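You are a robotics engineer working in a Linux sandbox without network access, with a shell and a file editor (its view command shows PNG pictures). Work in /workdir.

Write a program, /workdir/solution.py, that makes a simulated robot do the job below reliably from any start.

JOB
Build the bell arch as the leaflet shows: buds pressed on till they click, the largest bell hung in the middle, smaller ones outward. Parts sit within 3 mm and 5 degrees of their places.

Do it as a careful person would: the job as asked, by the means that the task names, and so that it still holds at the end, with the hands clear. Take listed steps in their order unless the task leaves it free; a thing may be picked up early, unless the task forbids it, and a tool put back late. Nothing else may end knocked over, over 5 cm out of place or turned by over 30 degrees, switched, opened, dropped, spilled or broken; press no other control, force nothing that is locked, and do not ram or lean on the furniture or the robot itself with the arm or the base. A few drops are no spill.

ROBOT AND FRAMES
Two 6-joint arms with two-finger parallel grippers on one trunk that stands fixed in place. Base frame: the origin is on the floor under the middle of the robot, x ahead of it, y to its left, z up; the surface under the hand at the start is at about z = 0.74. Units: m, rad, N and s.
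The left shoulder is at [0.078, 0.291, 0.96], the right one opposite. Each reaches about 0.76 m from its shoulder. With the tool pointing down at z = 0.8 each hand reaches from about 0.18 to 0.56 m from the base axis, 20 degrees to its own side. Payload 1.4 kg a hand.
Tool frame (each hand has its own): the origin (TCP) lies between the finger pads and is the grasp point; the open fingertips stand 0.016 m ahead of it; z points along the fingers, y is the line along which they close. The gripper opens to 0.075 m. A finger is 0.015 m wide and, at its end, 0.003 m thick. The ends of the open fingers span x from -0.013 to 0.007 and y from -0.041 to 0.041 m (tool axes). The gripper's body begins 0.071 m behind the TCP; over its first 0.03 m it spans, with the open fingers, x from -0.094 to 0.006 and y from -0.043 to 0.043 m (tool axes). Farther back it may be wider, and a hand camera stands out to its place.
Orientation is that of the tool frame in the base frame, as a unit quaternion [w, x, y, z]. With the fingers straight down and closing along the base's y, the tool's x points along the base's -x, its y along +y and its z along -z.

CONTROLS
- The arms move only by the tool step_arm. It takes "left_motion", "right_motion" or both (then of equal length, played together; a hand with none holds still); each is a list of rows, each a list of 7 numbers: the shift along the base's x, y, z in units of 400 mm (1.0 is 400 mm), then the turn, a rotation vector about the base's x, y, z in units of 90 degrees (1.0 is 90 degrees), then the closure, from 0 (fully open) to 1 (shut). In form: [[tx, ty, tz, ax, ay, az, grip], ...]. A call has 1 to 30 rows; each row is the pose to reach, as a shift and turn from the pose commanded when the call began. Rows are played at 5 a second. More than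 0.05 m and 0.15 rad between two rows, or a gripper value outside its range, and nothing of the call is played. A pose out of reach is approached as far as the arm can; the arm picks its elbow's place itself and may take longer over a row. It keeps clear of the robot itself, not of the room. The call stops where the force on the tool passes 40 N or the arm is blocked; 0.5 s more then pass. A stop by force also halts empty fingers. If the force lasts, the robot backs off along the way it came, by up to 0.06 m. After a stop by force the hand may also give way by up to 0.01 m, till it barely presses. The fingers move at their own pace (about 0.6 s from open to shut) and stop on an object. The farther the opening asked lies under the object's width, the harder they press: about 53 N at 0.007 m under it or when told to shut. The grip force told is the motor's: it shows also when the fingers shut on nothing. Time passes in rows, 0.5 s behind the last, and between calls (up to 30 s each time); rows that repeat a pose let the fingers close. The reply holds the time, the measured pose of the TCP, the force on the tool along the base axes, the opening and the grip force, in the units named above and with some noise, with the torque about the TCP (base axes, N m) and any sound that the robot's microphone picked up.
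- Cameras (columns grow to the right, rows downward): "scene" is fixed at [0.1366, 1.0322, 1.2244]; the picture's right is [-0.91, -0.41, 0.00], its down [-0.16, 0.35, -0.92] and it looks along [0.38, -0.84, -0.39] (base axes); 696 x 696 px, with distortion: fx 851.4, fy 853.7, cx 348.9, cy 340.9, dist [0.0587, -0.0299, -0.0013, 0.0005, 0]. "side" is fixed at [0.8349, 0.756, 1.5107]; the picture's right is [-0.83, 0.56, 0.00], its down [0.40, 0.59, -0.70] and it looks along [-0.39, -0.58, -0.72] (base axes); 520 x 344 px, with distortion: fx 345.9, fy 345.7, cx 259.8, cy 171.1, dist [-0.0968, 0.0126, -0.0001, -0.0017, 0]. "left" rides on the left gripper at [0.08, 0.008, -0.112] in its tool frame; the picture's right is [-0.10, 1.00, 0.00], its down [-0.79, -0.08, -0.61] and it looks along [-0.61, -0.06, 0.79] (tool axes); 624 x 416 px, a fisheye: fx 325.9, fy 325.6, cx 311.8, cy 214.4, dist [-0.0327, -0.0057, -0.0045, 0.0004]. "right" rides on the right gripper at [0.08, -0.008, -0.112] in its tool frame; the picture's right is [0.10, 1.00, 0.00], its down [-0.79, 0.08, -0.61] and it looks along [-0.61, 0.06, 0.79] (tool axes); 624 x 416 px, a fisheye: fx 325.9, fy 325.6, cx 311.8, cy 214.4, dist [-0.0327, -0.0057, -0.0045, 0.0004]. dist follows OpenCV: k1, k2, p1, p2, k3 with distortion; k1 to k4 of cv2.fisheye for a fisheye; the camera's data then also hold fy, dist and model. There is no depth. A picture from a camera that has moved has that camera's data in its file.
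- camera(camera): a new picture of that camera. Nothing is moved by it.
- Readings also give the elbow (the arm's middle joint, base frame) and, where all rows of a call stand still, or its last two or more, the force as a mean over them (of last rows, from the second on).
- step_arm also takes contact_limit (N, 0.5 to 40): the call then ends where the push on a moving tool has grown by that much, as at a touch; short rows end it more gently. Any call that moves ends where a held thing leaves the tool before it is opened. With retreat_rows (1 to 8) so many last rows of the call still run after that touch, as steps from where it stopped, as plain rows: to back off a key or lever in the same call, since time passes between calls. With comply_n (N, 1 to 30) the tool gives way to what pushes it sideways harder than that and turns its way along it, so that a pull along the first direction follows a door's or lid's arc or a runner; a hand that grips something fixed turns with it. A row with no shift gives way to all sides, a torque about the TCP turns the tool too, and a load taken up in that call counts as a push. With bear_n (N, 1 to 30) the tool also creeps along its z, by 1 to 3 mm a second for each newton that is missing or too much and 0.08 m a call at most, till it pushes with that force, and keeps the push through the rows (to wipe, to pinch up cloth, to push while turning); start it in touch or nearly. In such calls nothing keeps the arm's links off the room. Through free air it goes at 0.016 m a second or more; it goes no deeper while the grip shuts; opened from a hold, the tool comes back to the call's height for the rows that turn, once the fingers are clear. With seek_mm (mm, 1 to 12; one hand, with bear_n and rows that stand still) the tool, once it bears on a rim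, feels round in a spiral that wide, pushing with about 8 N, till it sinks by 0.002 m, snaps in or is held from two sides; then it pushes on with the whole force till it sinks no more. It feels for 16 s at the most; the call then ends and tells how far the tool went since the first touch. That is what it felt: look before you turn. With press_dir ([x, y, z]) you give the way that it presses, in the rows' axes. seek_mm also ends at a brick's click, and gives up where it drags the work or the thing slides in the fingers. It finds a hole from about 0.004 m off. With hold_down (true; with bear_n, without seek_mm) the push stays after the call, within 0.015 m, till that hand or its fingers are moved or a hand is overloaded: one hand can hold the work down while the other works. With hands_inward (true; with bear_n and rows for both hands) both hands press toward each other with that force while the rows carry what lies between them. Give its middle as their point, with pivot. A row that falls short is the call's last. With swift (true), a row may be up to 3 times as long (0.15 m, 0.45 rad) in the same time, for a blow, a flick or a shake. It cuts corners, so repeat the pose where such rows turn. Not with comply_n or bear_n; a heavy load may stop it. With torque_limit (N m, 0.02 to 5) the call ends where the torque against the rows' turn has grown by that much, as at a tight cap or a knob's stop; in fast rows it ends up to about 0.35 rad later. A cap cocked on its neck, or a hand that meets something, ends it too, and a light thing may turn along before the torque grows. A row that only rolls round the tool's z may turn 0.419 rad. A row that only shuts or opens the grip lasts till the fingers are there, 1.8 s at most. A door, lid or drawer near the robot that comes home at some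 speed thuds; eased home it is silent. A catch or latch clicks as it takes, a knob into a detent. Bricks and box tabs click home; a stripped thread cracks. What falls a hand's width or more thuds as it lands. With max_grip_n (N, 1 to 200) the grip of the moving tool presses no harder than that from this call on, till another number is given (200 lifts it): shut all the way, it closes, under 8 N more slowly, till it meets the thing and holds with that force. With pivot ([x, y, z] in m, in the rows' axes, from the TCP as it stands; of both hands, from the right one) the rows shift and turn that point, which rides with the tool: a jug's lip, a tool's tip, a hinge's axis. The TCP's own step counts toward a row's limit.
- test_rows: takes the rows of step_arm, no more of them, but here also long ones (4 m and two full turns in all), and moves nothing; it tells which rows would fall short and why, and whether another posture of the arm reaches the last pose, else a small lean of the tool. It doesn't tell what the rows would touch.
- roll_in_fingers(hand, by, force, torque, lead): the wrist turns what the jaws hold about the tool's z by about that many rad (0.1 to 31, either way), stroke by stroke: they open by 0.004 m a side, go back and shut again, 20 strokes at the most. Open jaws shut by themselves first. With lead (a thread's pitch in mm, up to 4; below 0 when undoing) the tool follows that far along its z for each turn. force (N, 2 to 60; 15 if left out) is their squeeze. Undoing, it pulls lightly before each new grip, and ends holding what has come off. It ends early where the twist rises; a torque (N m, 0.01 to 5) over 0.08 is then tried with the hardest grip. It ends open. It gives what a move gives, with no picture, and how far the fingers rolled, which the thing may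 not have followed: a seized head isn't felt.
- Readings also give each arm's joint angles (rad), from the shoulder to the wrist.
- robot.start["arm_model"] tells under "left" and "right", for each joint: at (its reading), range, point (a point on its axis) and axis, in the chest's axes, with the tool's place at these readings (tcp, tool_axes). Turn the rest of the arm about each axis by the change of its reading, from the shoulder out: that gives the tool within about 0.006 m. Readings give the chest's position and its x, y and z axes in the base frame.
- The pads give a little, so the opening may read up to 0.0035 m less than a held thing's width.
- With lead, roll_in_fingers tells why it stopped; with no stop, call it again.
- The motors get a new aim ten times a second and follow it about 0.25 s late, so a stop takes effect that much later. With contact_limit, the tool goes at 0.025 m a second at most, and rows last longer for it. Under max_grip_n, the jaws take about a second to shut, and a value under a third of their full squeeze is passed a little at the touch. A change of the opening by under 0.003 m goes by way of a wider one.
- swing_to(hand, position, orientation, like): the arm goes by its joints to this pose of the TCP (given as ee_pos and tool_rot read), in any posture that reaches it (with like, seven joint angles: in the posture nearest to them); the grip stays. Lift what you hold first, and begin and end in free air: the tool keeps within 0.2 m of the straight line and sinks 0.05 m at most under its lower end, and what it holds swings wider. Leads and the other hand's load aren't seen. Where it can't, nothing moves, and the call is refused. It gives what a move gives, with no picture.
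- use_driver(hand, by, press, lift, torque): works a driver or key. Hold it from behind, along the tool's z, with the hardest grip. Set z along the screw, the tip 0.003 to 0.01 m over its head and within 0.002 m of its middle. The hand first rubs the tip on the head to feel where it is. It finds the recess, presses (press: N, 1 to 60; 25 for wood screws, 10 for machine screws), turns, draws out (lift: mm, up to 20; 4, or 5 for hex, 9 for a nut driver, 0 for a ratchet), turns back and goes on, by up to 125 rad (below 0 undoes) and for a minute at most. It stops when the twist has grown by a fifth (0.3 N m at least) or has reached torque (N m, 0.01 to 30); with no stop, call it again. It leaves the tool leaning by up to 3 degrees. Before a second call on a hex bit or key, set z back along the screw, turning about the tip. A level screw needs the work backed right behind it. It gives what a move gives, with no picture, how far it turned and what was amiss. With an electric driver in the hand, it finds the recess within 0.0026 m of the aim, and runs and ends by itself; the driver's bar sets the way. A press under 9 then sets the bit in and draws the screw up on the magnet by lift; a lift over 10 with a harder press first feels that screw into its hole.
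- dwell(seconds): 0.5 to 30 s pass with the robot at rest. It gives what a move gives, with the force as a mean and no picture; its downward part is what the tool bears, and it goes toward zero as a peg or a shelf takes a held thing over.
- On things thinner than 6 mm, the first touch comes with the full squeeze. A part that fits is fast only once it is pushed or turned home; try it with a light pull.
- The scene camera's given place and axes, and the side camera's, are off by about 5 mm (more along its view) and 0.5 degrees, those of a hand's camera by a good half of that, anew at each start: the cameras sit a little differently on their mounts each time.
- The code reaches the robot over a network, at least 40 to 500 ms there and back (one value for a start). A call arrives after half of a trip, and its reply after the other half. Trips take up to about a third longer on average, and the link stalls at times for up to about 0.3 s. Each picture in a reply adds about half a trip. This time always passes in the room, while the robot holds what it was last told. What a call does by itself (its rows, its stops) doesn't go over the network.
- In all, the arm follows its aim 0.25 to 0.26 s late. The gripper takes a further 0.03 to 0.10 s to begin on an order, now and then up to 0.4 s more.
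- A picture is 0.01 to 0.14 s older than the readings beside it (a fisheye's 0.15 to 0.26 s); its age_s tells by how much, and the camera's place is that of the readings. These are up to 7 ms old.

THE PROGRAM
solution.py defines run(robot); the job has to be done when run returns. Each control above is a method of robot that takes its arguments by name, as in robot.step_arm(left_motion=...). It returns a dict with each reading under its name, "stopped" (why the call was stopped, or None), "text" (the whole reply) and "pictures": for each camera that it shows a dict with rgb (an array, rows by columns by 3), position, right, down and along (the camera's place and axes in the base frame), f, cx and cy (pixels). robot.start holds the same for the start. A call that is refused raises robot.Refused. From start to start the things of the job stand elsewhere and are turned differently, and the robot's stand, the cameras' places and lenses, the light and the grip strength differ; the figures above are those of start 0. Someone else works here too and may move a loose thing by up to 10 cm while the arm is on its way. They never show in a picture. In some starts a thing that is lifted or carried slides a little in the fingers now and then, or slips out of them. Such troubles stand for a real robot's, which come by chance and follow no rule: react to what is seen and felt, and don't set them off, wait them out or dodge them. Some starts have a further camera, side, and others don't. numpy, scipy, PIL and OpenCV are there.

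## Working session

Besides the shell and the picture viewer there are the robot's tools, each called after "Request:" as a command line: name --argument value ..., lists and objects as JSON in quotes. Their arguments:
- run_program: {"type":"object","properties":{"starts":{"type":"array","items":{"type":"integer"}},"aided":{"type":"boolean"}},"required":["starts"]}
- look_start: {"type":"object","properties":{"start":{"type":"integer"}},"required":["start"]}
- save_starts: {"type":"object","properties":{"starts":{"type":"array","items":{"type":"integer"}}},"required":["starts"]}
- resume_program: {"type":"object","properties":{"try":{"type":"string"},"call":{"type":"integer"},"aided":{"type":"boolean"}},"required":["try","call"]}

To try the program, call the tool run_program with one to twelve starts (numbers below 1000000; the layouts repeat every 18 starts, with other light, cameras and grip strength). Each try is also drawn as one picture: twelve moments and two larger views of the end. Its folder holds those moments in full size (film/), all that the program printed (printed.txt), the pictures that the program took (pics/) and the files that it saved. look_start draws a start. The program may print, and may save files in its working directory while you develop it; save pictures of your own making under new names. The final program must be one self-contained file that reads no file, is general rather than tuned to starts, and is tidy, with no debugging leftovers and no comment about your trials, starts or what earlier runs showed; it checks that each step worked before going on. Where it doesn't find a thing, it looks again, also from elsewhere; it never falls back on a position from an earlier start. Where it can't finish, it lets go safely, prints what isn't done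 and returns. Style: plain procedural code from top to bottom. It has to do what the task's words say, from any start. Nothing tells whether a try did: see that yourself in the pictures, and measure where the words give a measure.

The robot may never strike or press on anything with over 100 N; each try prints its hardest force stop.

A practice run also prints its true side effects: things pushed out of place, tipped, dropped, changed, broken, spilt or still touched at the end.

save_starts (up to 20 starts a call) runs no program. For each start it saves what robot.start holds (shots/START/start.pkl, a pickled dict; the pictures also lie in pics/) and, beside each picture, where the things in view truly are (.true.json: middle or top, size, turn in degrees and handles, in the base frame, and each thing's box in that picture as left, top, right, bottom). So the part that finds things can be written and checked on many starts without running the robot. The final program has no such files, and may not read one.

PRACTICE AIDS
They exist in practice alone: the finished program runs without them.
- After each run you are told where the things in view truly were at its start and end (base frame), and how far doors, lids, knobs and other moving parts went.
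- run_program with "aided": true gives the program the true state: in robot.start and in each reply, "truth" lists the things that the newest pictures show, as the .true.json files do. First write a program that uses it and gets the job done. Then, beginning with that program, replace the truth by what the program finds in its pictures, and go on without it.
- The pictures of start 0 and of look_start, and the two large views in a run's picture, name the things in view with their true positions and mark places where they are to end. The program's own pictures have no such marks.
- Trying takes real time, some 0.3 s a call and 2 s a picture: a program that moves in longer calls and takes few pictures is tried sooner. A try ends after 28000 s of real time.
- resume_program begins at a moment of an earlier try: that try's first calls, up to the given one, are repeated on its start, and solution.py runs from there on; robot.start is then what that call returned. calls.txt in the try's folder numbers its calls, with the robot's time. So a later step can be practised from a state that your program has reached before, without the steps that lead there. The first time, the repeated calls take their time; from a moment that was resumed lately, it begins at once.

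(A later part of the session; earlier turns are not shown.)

Request:
run_program --starts '[218,223,224,227,229,230,228,219,232,233,216,222]' --aided false

```text
start 218: the program ran to its end; ended at 1011 s after 518 calls; force stops 0; side effects: none; picture: runs/028_start218/film.png
truly, at the start (base frame, m): rosewood plinth middle [0.459, 0.2, 0.775], turned 101.0 degrees; turned post middle [0.526, 0.557, 0.847], turned 59.0 degrees; turned post middle [0.432, -0.178, 0.847], turned 116.0 degrees; lintel middle [0.29, 0.209, 0.799], turned -90.0 degrees; tiny brass bell middle [0.289, -0.066, 0.78], turned -146.0 degrees; small brass bell middle [0.286, 0.511, 0.783], turned 148.0 degrees; medium brass bell middle [0.492, -0.193, 0.786], turned 3.0 degrees; large brass bell middle [0.457, 0.701, 0.752], turned -4.0 degrees; medium brass bell middle [0.347, 0.562, 0.786], turned -80.0 degrees; small brass bell middle [0.274, -0.012, 0.783], turned 115.0 degrees; tiny brass bell middle [0.355, -0.21, 0.78], turned -51.0 degrees; brass bud middle [0.426, 0.548, 0.778], turned 46.0 degrees; brass bud middle [0.568, -0.093, 0.75], turned 76.0 degrees; blue felt board middle [0.374, 0.21, 0.755], turned -90.0 degrees
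truly, at the end (base frame, m): rosewood plinth middle [0.459, 0.2, 0.775], turned 101.0 degrees; turned post middle [0.409, 0.358, 0.862], turned 40.0 degrees; turned post middle [0.473, 0.034, 0.862], turned 139.0 degrees; lintel middle [0.461, 0.2, 0.95], turned 101.0 degrees; tiny brass bell middle [0.453, 0.33, 0.91], turned -79.0 degrees; small brass bell middle [0.461, 0.287, 0.907], turned 101.0 degrees; medium brass bell middle [0.486, 0.161, 0.905], turned -79.0 degrees; large brass bell middle [0.478, 0.203, 0.902], turned -79.0 degrees; medium brass bell middle [0.47, 0.245, 0.905], turned -79.0 degrees; small brass bell middle [0.495, 0.119, 0.907], turned -79.0 degrees; tiny brass bell middle [0.503, 0.076, 0.91], turned -79.0 degrees; brass bud middle [0.474, 0.034, 0.961], turned -64.0 degrees; brass bud middle [0.41, 0.358, 0.961], turned 7.0 degrees; blue felt board middle [0.374, 0.21, 0.755], turned -90.0 degrees

start 223: the program ran to its end; ended at 1207 s after 753 calls; force stops 0; side effects: none; picture: runs/028_start223/film.png
truly, at the start (base frame, m): rosewood plinth middle [0.614, 0.083, 0.772], turned 8.0 degrees; turned post middle [0.474, 0.512, 0.847], turned 15.0 degrees; turned post middle [0.587, -0.062, 0.83], turned -52.0 degrees; lintel middle [0.327, 0.206, 0.799], turned -90.0 degrees; tiny brass bell middle [0.314, -0.044, 0.78], turned -90.0 degrees; small brass bell middle [0.529, 0.547, 0.783], turned -1.0 degrees; medium brass bell middle [0.512, -0.276, 0.75], turned 176.0 degrees; large brass bell middle [0.479, 0.383, 0.789], turned 30.0 degrees; medium brass bell middle [0.392, 0.475, 0.786], turned 38.0 degrees; small brass bell middle [0.367, -0.074, 0.783], turned -4.0 degrees; tiny brass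 bell middle [0.406, -0.153, 0.78], turned -134.0 degrees; brass bud middle [0.49, 0.296, 0.778], turned 128.0 degrees; brass bud middle [0.445, -0.069, 0.778], turned 55.0 degrees; blue felt board middle [0.412, 0.207, 0.755], turned -90.0 degrees
truly, at the end (base frame, m): rosewood plinth middle [0.475, 0.214, 0.775], turned -72.0 degrees; turned post middle [0.442, 0.376, 0.862], turned -9.0 degrees; turned post middle [0.543, 0.062, 0.862], turned -45.0 degrees; lintel middle [0.474, 0.213, 0.95], turned -72.0 degrees; tiny brass bell middle [0.497, 0.085, 0.91], turned -72.0 degrees; small brass bell middle [0.431, 0.29, 0.907], turned -72.0 degrees; medium brass bell middle [0.471, 0.167, 0.905], turned -72.0 degrees; large brass bell middle [0.458, 0.208, 0.902], turned 108.0 degrees; medium brass bell middle [0.444, 0.249, 0.905], turned 108.0 degrees; small brass bell middle [0.484, 0.126, 0.907], turned 108.0 degrees; tiny brass bell middle [0.418, 0.331, 0.91], turned -74.0 degrees; brass bud middle [0.543, 0.062, 0.961], turned 91.0 degrees; brass bud middle [0.442, 0.376, 0.961], turned 42.0 degrees; blue felt board middle [0.412, 0.207, 0.755], turned -90.0 degrees

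start 224: the program ran to its end; ended at 818 s after 446 calls; force stops 0; side effects: none; picture: runs/028_start224/film.png
truly, at the start (base frame, m): rosewood plinth middle [0.389, 0.246, 0.775], turned -88.0 degrees; turned post middle [0.541, 0.192, 0.755], turned 33.0 degrees; turned post middle [0.232, -0.01, 0.847], turned 88.0 degrees; lintel middle [0.235, 0.241, 0.799], turned -88.0 degrees; tiny brass bell middle [0.233, -0.108, 0.78], turned 14.0 degrees; small brass bell middle [0.266, 0.657, 0.783], turned -23.0 degrees; medium brass bell middle [0.442, -0.072, 0.786], turned 179.0 degrees; large brass bell middle [0.193, 0.619, 0.789], turned 103.0 degrees; medium brass bell middle [0.283, 0.59, 0.786], turned 164.0 degrees; small brass bell middle [0.306, -0.007, 0.783], turned -88.0 degrees; tiny brass bell middle [0.27, -0.15, 0.78], turned 23.0 degrees; brass bud middle [0.374, 0.525, 0.778], turned -126.0 degrees; brass bud middle [0.324, -0.155, 0.778], turned -120.0 degrees; blue felt board middle [0.319, 0.244, 0.755], turned -88.0 degrees; bell arch leaflet middle [0.687, 0.355, 0.873], turned -78.0 degrees
truly, at the end (base frame, m): rosewood plinth middle [0.39, 0.246, 0.775], turned -88.0 degrees; turned post middle [0.404, 0.411, 0.862], turned -114.0 degrees; turned post middle [0.413, 0.081, 0.862], turned 118.0 degrees; lintel middle [0.389, 0.245, 0.95], turned -88.0 degrees; tiny brass bell middle [0.368, 0.374, 0.91], turned 92.0 degrees; small brass bell middle [0.369, 0.331, 0.907], turned -88.0 degrees; medium brass bell middle [0.373, 0.202, 0.905], turned -89.0 degrees; large brass bell middle [0.372, 0.245, 0.902], turned 92.0 degrees; medium brass bell middle [0.37, 0.288, 0.905], turned 91.0 degrees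; small brass bell middle [0.374, 0.159, 0.907], turned -88.0 degrees; tiny brass bell middle [0.375, 0.116, 0.91], turned -88.0 degrees; brass bud middle [0.404, 0.411, 0.961], turned -77.0 degrees; brass bud middle [0.413, 0.081, 0.961], turned -148.0 degrees; blue felt board middle [0.32, 0.244, 0.755], turned -88.0 degrees

start 227: the program ran to its end; ended at 1066 s after 519 calls; force stops 0; side effects: none; picture: runs/028_start227/film.png
truly, at the start (base frame, m): rosewood plinth middle [0.441, 0.044, 0.775], turned -87.0 degrees; turned post middle [0.531, 0.204, 0.83], turned 172.0 degrees; turned post middle [0.648, -0.187, 0.755], turned 92.0 degrees; lintel middle [0.278, 0.012, 0.792], turned 105.0 degrees; tiny brass bell middle [0.283, -0.214, 0.78], turned -87.0 degrees; small brass bell middle [0.354, 0.381, 0.783], turned -75.0 degrees; medium brass bell middle [0.521, -0.297, 0.786], turned 66.0 degrees; large brass bell middle [0.298, 0.361, 0.789], turned -93.0 degrees; medium brass bell middle [0.394, 0.273, 0.786], turned -108.0 degrees; small brass bell middle [0.238, -0.217, 0.783], turned 86.0 degrees; tiny brass bell middle [0.327, -0.384, 0.78], turned 17.0 degrees; brass bud middle [0.257, 0.418, 0.778], turned -139.0 degrees; brass bud middle [0.341, -0.336, 0.778], turned 3.0 degrees; blue felt board middle [0.371, 0.041, 0.755], turned -87.0 degrees
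truly, at the end (base frame, m): rosewood plinth middle [0.441, 0.044, 0.775], turned -87.0 degrees; turned post middle [0.451, 0.21, 0.862], turned 166.0 degrees; turned post middle [0.467, -0.12, 0.862], turned 138.0 degrees; lintel middle [0.44, 0.043, 0.95], turned -87.0 degrees; tiny brass bell middle [0.416, 0.171, 0.91], turned 93.0 degrees; small brass bell middle [0.418, 0.128, 0.907], turned -87.0 degrees; medium brass bell middle [0.424, -0.001, 0.905], turned 93.0 degrees; large brass bell middle [0.422, 0.043, 0.902], turned -87.0 degrees; medium brass bell middle [0.42, 0.085, 0.905], turned -87.0 degrees; small brass bell middle [0.426, -0.043, 0.907], turned 93.0 degrees; tiny brass bell middle [0.429, -0.086, 0.91], turned 93.0 degrees; brass bud middle [0.451, 0.21, 0.961], turned 44.0 degrees; brass bud middle [0.467, -0.12, 0.961], turned 97.0 degrees

start 229: the program ran to its end; ended at 1951 s after 792 calls; force stops 0; side effects: none; picture: runs/028_start229/film.png
truly, at the start (base frame, m): rosewood plinth middle [0.494, 0.048, 0.775], turned -90.0 degrees; turned post middle [0.662, 0.219, 0.807], turned -54.0 degrees; turned post middle [0.619, -0.054, 0.83], turned -23.0 degrees; lintel middle [0.34, 0.048, 0.799], turned -90.0 degrees; tiny brass bell middle [0.34, -0.283, 0.78], turned 165.0 degrees; small brass bell middle [0.574, 0.463, 0.783], turned 51.0 degrees; medium brass bell middle [0.474, -0.322, 0.786], turned 178.0 degrees; large brass bell middle [0.636, 0.315, 0.759], turned 78.0 degrees; medium brass bell middle [0.327, 0.428, 0.786], turned -128.0 degrees; small brass bell middle [0.293, -0.344, 0.783], turned 2.0 degrees; tiny brass bell middle [0.4, -0.326, 0.78], turned 64.0 degrees; brass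 bud middle [0.438, 0.268, 0.778], turned -98.0 degrees; brass bud middle [0.57, -0.372, 0.778], turned 2.0 degrees; blue felt board middle [0.424, 0.048, 0.755], turned -90.0 degrees
truly, at the end (base frame, m): rosewood plinth middle [0.494, 0.048, 0.775], turned -90.0 degrees; turned post middle [0.512, 0.213, 0.862], turned -19.0 degrees; turned post middle [0.513, -0.117, 0.862], turned 29.0 degrees; lintel middle [0.493, 0.048, 0.95], turned -90.0 degrees; tiny brass bell middle [0.476, 0.177, 0.91], turned -90.0 degrees; small brass bell middle [0.476, 0.134, 0.907], turned 90.0 degrees; medium brass bell middle [0.476, 0.004, 0.905], turned 90.0 degrees; large brass bell middle [0.476, 0.048, 0.902], turned 90.0 degrees; medium brass bell middle [0.476, 0.091, 0.905], turned -90.0 degrees; small brass bell middle [0.475, -0.039, 0.907], turned 91.0 degrees; tiny brass bell middle [0.475, -0.081, 0.91], turned 90.0 degrees; brass bud middle [0.512, 0.213, 0.961], turned -140.0 degrees; brass bud middle [0.512, -0.117, 0.961], turned 82.0 degrees

start 230: the program ran to its end; ended at 1094 s after 671 calls; force stops 0; side effects: none; picture: runs/028_start230/film.png
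truly, at the start (base frame, m): rosewood plinth middle [0.589, 0.158, 0.775], turned 88.0 degrees; turned post middle [0.443, 0.311, 0.847], turned 93.0 degrees; turned post middle [0.472, -0.059, 0.847], turned 109.0 degrees; lintel middle [0.344, 0.145, 0.79], turned 91.0 degrees; tiny brass bell middle [0.366, -0.075, 0.78], turned -91.0 degrees; small brass bell middle [0.387, 0.511, 0.783], turned 26.0 degrees; medium brass bell middle [0.619, -0.232, 0.786], turned -42.0 degrees; large brass bell middle [0.461, 0.587, 0.789], turned -38.0 degrees; medium brass bell middle [0.384, 0.39, 0.786], turned -91.0 degrees; small brass bell middle [0.481, 0.046, 0.783], turned -94.0 degrees; tiny brass bell middle [0.522, -0.21, 0.78], turned -179.0 degrees; brass bud middle [0.607, 0.5, 0.778], turned -46.0 degrees; brass bud middle [0.466, -0.25, 0.778], turned 83.0 degrees; blue felt board middle [0.468, 0.174, 0.755], turned -91.0 degrees
truly, at the end (base frame, m): rosewood plinth middle [0.484, 0.216, 0.775], turned 94.0 degrees; turned post middle [0.476, 0.051, 0.862], turned 67.0 degrees; turned post middle [0.455, 0.38, 0.862], turned 166.0 degrees; lintel middle [0.485, 0.216, 0.95], turned 94.0 degrees; tiny brass bell middle [0.494, 0.346, 0.91], turned -86.0 degrees; small brass bell middle [0.508, 0.132, 0.907], turned 94.0 degrees; medium brass bell middle [0.505, 0.175, 0.905], turned -86.0 degrees; large brass bell middle [0.502, 0.217, 0.902], turned -86.0 degrees; medium brass bell middle [0.499, 0.26, 0.905], turned -86.0 degrees; small brass bell middle [0.497, 0.303, 0.907], turned -86.0 degrees; tiny brass bell middle [0.511, 0.088, 0.91], turned 94.0 degrees; brass bud middle [0.476, 0.051, 0.961], turned -143.0 degrees; brass bud middle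 [0.455, 0.38, 0.961], turned -110.0 degrees

start 228: the program ran to its end; ended at 1089 s after 546 calls; force stops 0; side effects: none; picture: runs/028_start228/film.png
truly, at the start (base frame, m): rosewood plinth middle [0.533, 0.196, 0.775], turned -89.0 degrees; turned post middle [0.452, 0.169, 0.847], turned 98.0 degrees; turned post middle [0.66, -0.124, 0.83], turned -17.0 degrees; lintel middle [0.379, 0.193, 0.799], turned -89.0 degrees; tiny brass bell middle [0.321, 0.036, 0.78], turned -55.0 degrees; small brass bell middle [0.61, 0.439, 0.783], turned 106.0 degrees; medium brass bell middle [0.692, -0.017, 0.75], turned -84.0 degrees; large brass bell middle [0.422, 0.45, 0.789], turned -1.0 degrees; medium brass bell middle [0.373, 0.602, 0.786], turned 132.0 degrees; small brass bell middle [0.361, -0.065, 0.783], turned 16.0 degrees; tiny brass bell middle [0.489, -0.224, 0.78], turned 174.0 degrees; brass bud middle [0.471, 0.511, 0.778], turned 130.0 degrees; brass bud middle [0.528, -0.164, 0.778], turned -56.0 degrees; blue felt board middle [0.463, 0.194, 0.755], turned -89.0 degrees
truly, at the end (base frame, m): rosewood plinth middle [0.533, 0.196, 0.775], turned -89.0 degrees; turned post middle [0.549, 0.361, 0.862], turned 127.0 degrees; turned post middle [0.555, 0.031, 0.862], turned -50.0 degrees; lintel middle [0.532, 0.196, 0.95], turned -89.0 degrees; tiny brass bell middle [0.513, 0.324, 0.91], turned -89.0 degrees; small brass bell middle [0.517, 0.11, 0.907], turned 91.0 degrees; medium brass bell middle [0.516, 0.153, 0.905], turned -89.0 degrees; large brass bell middle [0.515, 0.196, 0.902], turned -89.0 degrees; medium brass bell middle [0.514, 0.238, 0.905], turned 91.0 degrees; small brass bell middle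 [0.513, 0.281, 0.907], turned 91.0 degrees; tiny brass bell middle [0.517, 0.067, 0.91], turned 91.0 degrees; brass bud middle [0.549, 0.361, 0.961], turned 162.0 degrees; brass bud middle [0.555, 0.031, 0.961], turned -69.0 degrees

start 219: the program ran to its end; ended at 889 s after 489 calls; force stops 0; side effects: none; picture: runs/028_start219/film.png
truly, at the start (base frame, m): rosewood plinth middle [0.383, 0.059, 0.775], turned -91.0 degrees; turned post middle [0.532, 0.236, 0.755], turned 27.0 degrees; turned post middle [0.298, -0.049, 0.847], turned 146.0 degrees; lintel middle [0.229, 0.062, 0.799], turned -91.0 degrees; tiny brass bell middle [0.185, -0.188, 0.78], turned -114.0 degrees; small brass bell middle [0.463, 0.47, 0.783], turned -12.0 degrees; medium brass bell middle [0.339, -0.332, 0.786], turned 92.0 degrees; large brass bell middle [0.369, 0.515, 0.777], turned -119.0 degrees; medium brass bell middle [0.205, 0.353, 0.786], turned -48.0 degrees; small brass bell middle [0.324, -0.184, 0.783], turned 37.0 degrees; tiny brass bell middle [0.273, -0.42, 0.747], turned -51.0 degrees; brass bud middle [0.27, 0.391, 0.778], turned 93.0 degrees; brass bud middle [0.481, -0.263, 0.76], turned -128.0 degrees; blue felt board middle [0.313, 0.06, 0.755], turned -91.0 degrees; bell arch leaflet middle [0.67, 0.253, 0.873], turned -74.0 degrees
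truly, at the end (base frame, m): rosewood plinth middle [0.383, 0.059, 0.775], turned -91.0 degrees; turned post middle [0.404, 0.223, 0.863], turned -5.0 degrees; turned post middle [0.398, -0.106, 0.863], turned 127.0 degrees; lintel middle [0.38, 0.059, 0.95], turned -91.0 degrees; tiny brass bell middle [0.185, -0.276, 0.78], turned -117.0 degrees; small brass bell middle [0.361, -0.026, 0.907], turned -89.0 degrees; medium brass bell middle [0.362, 0.016, 0.904], turned 88.0 degrees; large brass bell middle [0.362, 0.059, 0.901], turned 89.0 degrees; medium brass bell middle [0.363, 0.102, 0.904], turned -92.0 degrees; small brass bell middle [0.363, 0.145, 0.907], turned 89.0 degrees; tiny brass bell middle [0.36, -0.07, 0.91], turned 88.0 degrees; brass bud middle [0.403, 0.223, 0.961], turned -54.0 degrees; brass bud middle [0.397, -0.106, 0.961], turned -35.0 degrees
Not done: 1 of 2 tiny
Not done: the arch was not seen to stand upright

start 232: the program ran to its end; ended at 1250 s after 728 calls; force stops 0; side effects: none; picture: runs/028_start232/film.png
truly, at the start (base frame, m): rosewood plinth middle [0.394, 0.248, 0.775], turned -90.0 degrees; turned post middle [0.377, 0.781, 0.754], turned -7.0 degrees; turned post middle [0.302, 0.144, 0.847], turned -78.0 degrees; lintel middle [0.24, 0.248, 0.799], turned -90.0 degrees; tiny brass bell middle [0.227, 0.022, 0.78], turned 91.0 degrees; small brass bell middle [0.242, 0.622, 0.783], turned 30.0 degrees; medium brass bell middle [0.269, -0.133, 0.786], turned 33.0 degrees; large brass bell middle [0.36, 0.568, 0.789], turned 145.0 degrees; medium brass bell middle [0.194, 0.559, 0.786], turned -82.0 degrees; small brass bell middle [0.323, 0.014, 0.783], turned -178.0 degrees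; tiny brass bell middle [0.373, -0.11, 0.78], turned 84.0 degrees; brass bud middle [0.508, 0.432, 0.751], turned -89.0 degrees; brass bud middle [0.36, -0.035, 0.778], turned -101.0 degrees; blue felt board middle [0.324, 0.248, 0.755], turned -90.0 degrees; bell arch leaflet middle [0.621, 0.448, 0.873], turned -90.0 degrees
truly, at the end (base frame, m): rosewood plinth middle [0.394, 0.248, 0.775], turned -90.0 degrees; turned post middle [0.413, 0.413, 0.862], turned -65.0 degrees; turned post middle [0.413, 0.083, 0.862], turned -80.0 degrees; lintel middle [0.394, 0.248, 0.95], turned -90.0 degrees; tiny brass bell middle [0.376, 0.119, 0.91], turned -90.0 degrees; small brass bell middle [0.376, 0.161, 0.907], turned -90.0 degrees; medium brass bell middle [0.376, 0.205, 0.905], turned 90.0 degrees; large brass bell middle [0.376, 0.248, 0.902], turned 91.0 degrees; medium brass bell middle [0.376, 0.291, 0.905], turned -90.0 degrees; small brass bell middle [0.376, 0.334, 0.907], turned -90.0 degrees; tiny brass bell middle [0.376, 0.377, 0.91], turned 90.0 degrees; brass bud middle [0.413, 0.413, 0.961], turned 46.0 degrees; brass bud middle [0.413, 0.083, 0.961], turned -142.0 degrees; blue felt board middle [0.324, 0.248, 0.755], turned -90.0 degrees; bell arch leaflet middle [0.621, 0.448, 0.873], turned -90.0 degrees

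start 233: the program ran to its end; ended at 1025 s after 594 calls; force stops 0; side effects: none; picture: runs/028_start233/film.png
truly, at the start (base frame, m): rosewood plinth middle [0.376, 0.201, 0.775], turned -89.0 degrees; turned post middle [0.446, 0.592, 0.847], turned 163.0 degrees; turned post middle [0.519, 0.092, 0.83], turned 34.0 degrees; lintel middle [0.221, 0.199, 0.799], turned -89.0 degrees; tiny brass bell middle [0.193, -0.018, 0.78], turned 54.0 degrees; small brass bell middle [0.244, 0.453, 0.783], turned 79.0 degrees; medium brass bell middle [0.53, -0.178, 0.75], turned -98.0 degrees; large brass bell middle [0.376, 0.693, 0.752], turned 6.0 degrees; medium brass bell middle [0.415, 0.536, 0.786], turned 145.0 degrees; small brass bell middle [0.289, -0.05, 0.783], turned -89.0 degrees; tiny brass bell middle [0.369, -0.155, 0.78], turned -46.0 degrees; brass bud middle [0.335, 0.529, 0.778], turned 33.0 degrees; brass bud middle [0.251, -0.207, 0.778], turned 61.0 degrees; blue felt board middle [0.306, 0.2, 0.755], turned -89.0 degrees; bell arch leaflet middle [0.639, 0.371, 0.873], turned -95.0 degrees
truly, at the end (base frame, m): rosewood plinth middle [0.376, 0.201, 0.775], turned -89.0 degrees; turned post middle [0.392, 0.367, 0.862], turned 134.0 degrees; turned post middle [0.397, 0.037, 0.862], turned 13.0 degrees; lintel middle [0.375, 0.201, 0.95], turned -89.0 degrees; tiny brass bell middle [0.356, 0.331, 0.91], turned 91.0 degrees; small brass bell middle [0.359, 0.115, 0.907], turned -89.0 degrees; medium brass bell middle [0.359, 0.158, 0.905], turned 91.0 degrees; large brass bell middle [0.358, 0.201, 0.902], turned -89.0 degrees; medium brass bell middle [0.357, 0.244, 0.905], turned 91.0 degrees; small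 brass bell middle [0.357, 0.288, 0.907], turned -89.0 degrees; tiny brass bell middle [0.36, 0.072, 0.91], turned -89.0 degrees; brass bud middle [0.392, 0.367, 0.961], turned 63.0 degrees; brass bud middle [0.397, 0.036, 0.961], turned 53.0 degrees; blue felt board middle [0.306, 0.2, 0.755], turned -89.0 degrees

start 216: the program ran to its end; ended at 1089 s after 503 calls; force stops 0; side effects: none; picture: runs/028_start216/film.png
truly, at the start (base frame, m): rosewood plinth middle [0.481, 0.198, 0.775], turned -90.0 degrees; turned post middle [0.562, 0.586, 0.847], turned -155.0 degrees; turned post middle [0.398, -0.205, 0.847], turned -97.0 degrees; lintel middle [0.326, 0.198, 0.799], turned -90.0 degrees; tiny brass bell middle [0.311, -0.052, 0.78], turned -90.0 degrees; small brass bell middle [0.633, 0.5, 0.748], turned -94.0 degrees; medium brass bell middle [0.627, -0.156, 0.75], turned 82.0 degrees; large brass bell middle [0.446, 0.565, 0.789], turned -78.0 degrees; medium brass bell middle [0.419, 0.445, 0.786], turned -21.0 degrees; small brass bell middle [0.363, -0.058, 0.783], turned 144.0 degrees; tiny brass bell middle [0.343, -0.231, 0.78], turned 163.0 degrees; brass bud middle [0.555, 0.435, 0.778], turned 67.0 degrees; brass bud middle [0.282, -0.159, 0.778], turned -107.0 degrees; blue felt board middle [0.411, 0.198, 0.755], turned -90.0 degrees; bell arch leaflet middle [0.75, 0.303, 0.873], turned -95.0 degrees
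truly, at the end (base frame, m): rosewood plinth middle [0.481, 0.198, 0.775], turned -90.0 degrees; turned post middle [0.499, 0.364, 0.862], turned 155.0 degrees; turned post middle [0.499, 0.033, 0.862], turned -95.0 degrees; lintel middle [0.48, 0.199, 0.95], turned -90.0 degrees; tiny brass bell middle [0.462, 0.07, 0.91], turned 90.0 degrees; small brass bell middle [0.462, 0.113, 0.907], turned -90.0 degrees; medium brass bell middle [0.462, 0.155, 0.905], turned 90.0 degrees; large brass bell middle [0.462, 0.199, 0.902], turned -90.0 degrees; medium brass bell middle [0.462, 0.241, 0.905], turned -90.0 degrees; small brass bell middle [0.462, 0.285, 0.907], turned 90.0 degrees; tiny brass bell middle [0.462, 0.327, 0.91], turned -90.0 degrees; brass bud middle [0.499, 0.364, 0.961], turned 154.0 degrees; brass bud middle [0.499, 0.033, 0.961], turned -104.0 degrees; blue felt board middle [0.411, 0.198, 0.755], turned -90.0 degrees

start 222: the program ran to its end; ended at 1022 s after 570 calls; force stops 0; side effects: none; picture: runs/028_start222/film.png
truly, at the start (base frame, m): rosewood plinth middle [0.479, 0.091, 0.775], turned -91.0 degrees; turned post middle [0.368, 0.451, 0.847], turned 4.0 degrees; turned post middle [0.605, -0.265, 0.83], turned 5.0 degrees; lintel middle [0.324, 0.092, 0.799], turned -91.0 degrees; tiny brass bell middle [0.279, -0.181, 0.78], turned -167.0 degrees; small brass bell middle [0.267, 0.418, 0.783], turned 11.0 degrees; medium brass bell middle [0.399, -0.162, 0.786], turned 55.0 degrees; large brass bell middle [0.495, 0.583, 0.752], turned 175.0 degrees; medium brass bell middle [0.385, 0.38, 0.786], turned 99.0 degrees; small brass bell middle [0.392, 0.026, 0.783], turned -30.0 degrees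; tiny brass bell middle [0.438, -0.25, 0.78], turned -122.0 degrees; brass bud middle [0.383, 0.557, 0.75], turned -5.0 degrees; brass bud middle [0.408, -0.331, 0.778], turned -107.0 degrees; blue felt board middle [0.409, 0.092, 0.755], turned -91.0 degrees
truly, at the end (base frame, m): rosewood plinth middle [0.479, 0.091, 0.775], turned -91.0 degrees; turned post middle [0.499, 0.255, 0.862], turned -26.0 degrees; turned post middle [0.496, -0.074, 0.862], turned 38.0 degrees; lintel middle [0.478, 0.091, 0.95], turned -91.0 degrees; tiny brass bell middle [0.462, 0.22, 0.91], turned -90.0 degrees; small brass bell middle [0.461, 0.177, 0.907], turned -91.0 degrees; medium brass bell middle [0.46, 0.048, 0.905], turned 90.0 degrees; large brass bell middle [0.461, 0.091, 0.902], turned 89.0 degrees; medium brass bell middle [0.461, 0.134, 0.905], turned 89.0 degrees; small brass bell middle [0.46, 0.005, 0.907], turned -91.0 degrees; tiny brass bell middle [0.459, -0.038, 0.91], turned -90.0 degrees; brass bud middle [0.499, 0.255, 0.961], turned 173.0 degrees; brass bud middle [0.496, -0.074, 0.961], turned -39.0 degrees
```

View /workdir/runs/028_start219/film.png

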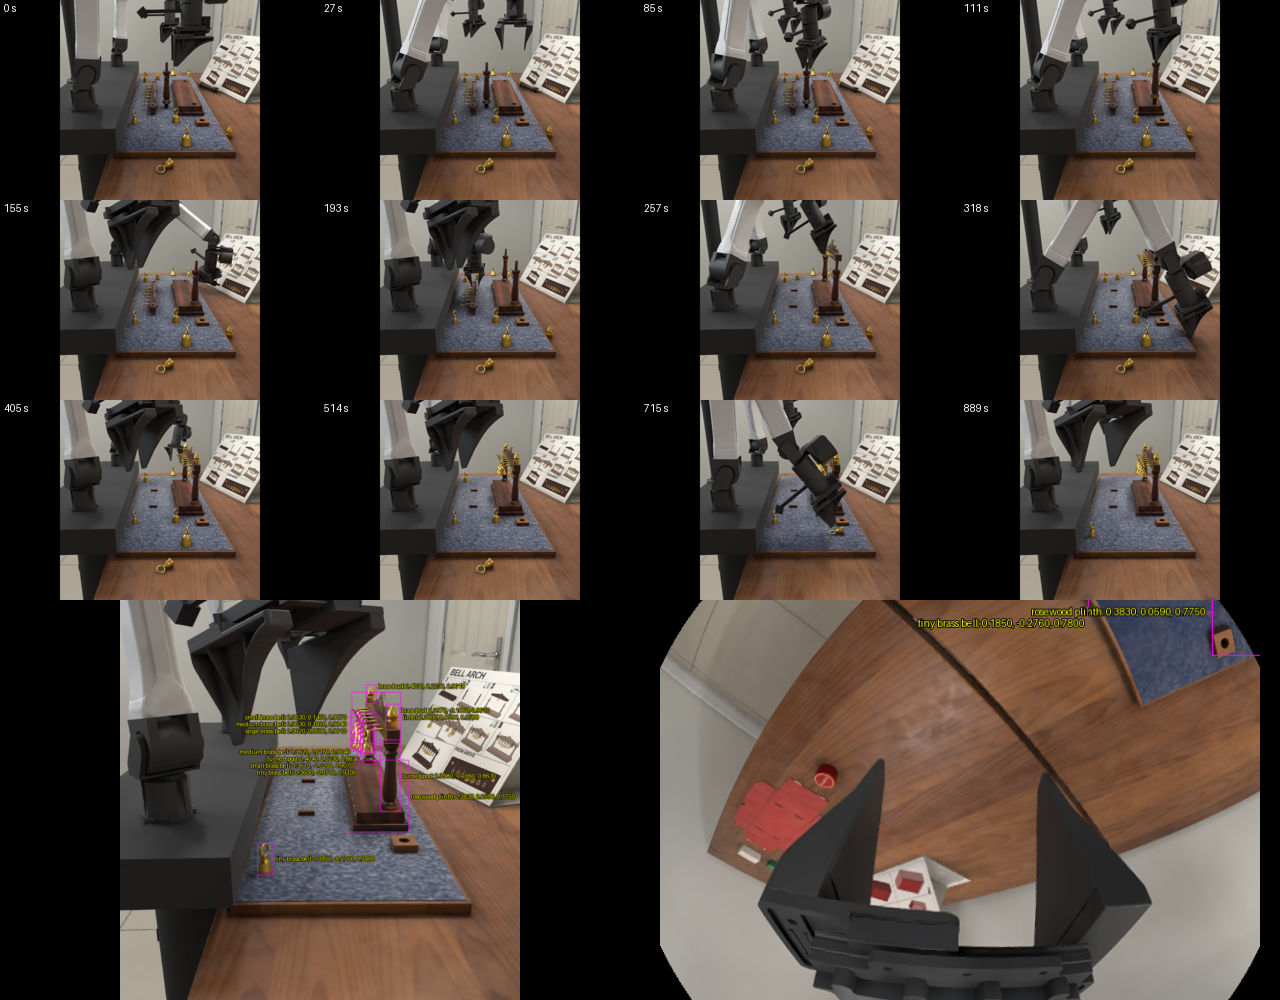

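```bash
cd /workdir; cat runs/028_start219/printed.txt; tail -70 runs/028_start219/calls.txt | cut -c1-150; ls runs/028_start219/pics | tail -40; cat dev/pics.py
```

```text
Not done: 1 of 2 tiny
Not done: the arch was not seen to stand upright
420 717.6 s step_arm
421 718.8 s step_arm
422 719.9 s step_arm
423 721.1 s step_arm
424 722.3 s step_arm
425 723.5 s step_arm
426 725.9 s step_arm
427 726.8 s step_arm
428 728.6 s step_arm
429 728.7 s camera
430 736.1 s step_arm
431 737.4 s step_arm
432 737.5 s camera
433 738.6 s step_arm
434 740.0 s step_arm
435 741.0 s step_arm
436 742.5 s step_arm
437 742.6 s camera
438 750.9 s step_arm
439 750.9 s camera
440 752.9 s step_arm
441 753.0 s camera
442 754.3 s step_arm
443 755.5 s step_arm
444 756.5 s step_arm
445 757.4 s step_arm
446 758.4 s step_arm
447 760.2 s step_arm
448 760.3 s camera
449 767.9 s step_arm
450 768.7 s step_arm
451 768.7 s camera
452 770.3 s step_arm
453 770.5 s camera
454 772.1 s step_arm
455 773.3 s step_arm
456 774.5 s step_arm
457 775.8 s step_arm
458 777.0 s step_arm
459 777.1 s camera
460 778.5 s step_arm
461 780.0 s step_arm
462 780.1 s camera
463 804.4 s step_arm
464 804.5 s camera
465 805.6 s step_arm
466 807.9 s step_arm
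467 808.0 s camera
468 811.8 s step_arm
469 817.7 s step_arm
470 817.8 s camera
471 825.5 s step_arm
472 828.5 s step_arm
473 828.6 s camera
474 831.7 s step_arm
475 838.8 s step_arm
476 839.1 s camera
477 847.2 s step_arm
478 850.2 s step_arm
479 850.3 s camera
480 853.4 s step_arm
481 860.4 s step_arm
482 860.5 s camera
483 868.5 s step_arm
484 871.5 s step_arm
485 871.6 s camera
486 874.6 s step_arm
487 881.4 s step_arm
488 881.5 s camera
489 888.8 s step_arm
462_right.json
462_right.png
472_right.json
472_right.png
475_right.json
475_right.png
480_right.json
480_right.png
482_right.json
482_right.png
485_right.json
485_right.png
492_right.json
492_right.png
495_right.json
495_right.png
497_right.json
497_right.png
503_right.json
503_right.png
506_right.json
506_right.png
509_right.json
509_right.png
512_right.json
512_right.png
515_left.json
515_left.png
518_right.json
518_right.png
521_left.json
521_left.png
525_right.json
525_right.png
528_left.json
528_left.png
531_right.json
531_right.png
534_left.json
534_left.png
# pics.py RUN a b [cols] : sheet of the program's pictures with numbers a..b
import sys,glob,os,cv2,numpy as np
from PIL import Image
run,a,b=sys.argv[1],int(sys.argv[2]),int(sys.argv[3]); cols=int(sys.argv[4]) if len(sys.argv)>4 else 3
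fs=[f for f in sorted(glob.glob(f'../runs/{run}/pics/*.png')) if a<=int(os.path.basename(f).split('_')[0])<=b]
ims=[]
for f in fs:
    im=np.array(Image.open(f).convert('RGB'))[::-1,::-1].copy(); im=(255*(im/255.)**0.8).astype(np.uint8)
    cv2.putText(im,os.path.basename(f)[:-4],(5,20),0,0.7,(255,255,0),2); ims.append(im)
ims+=[np.zeros_like(ims[0])]*(-len(ims)%cols)
Image.fromarray(np.vstack([np.hstack(ims[i:i+cols]) for i in range(0,len(ims),cols)])).save('../tmp/a.png'); print(len(fs))
```

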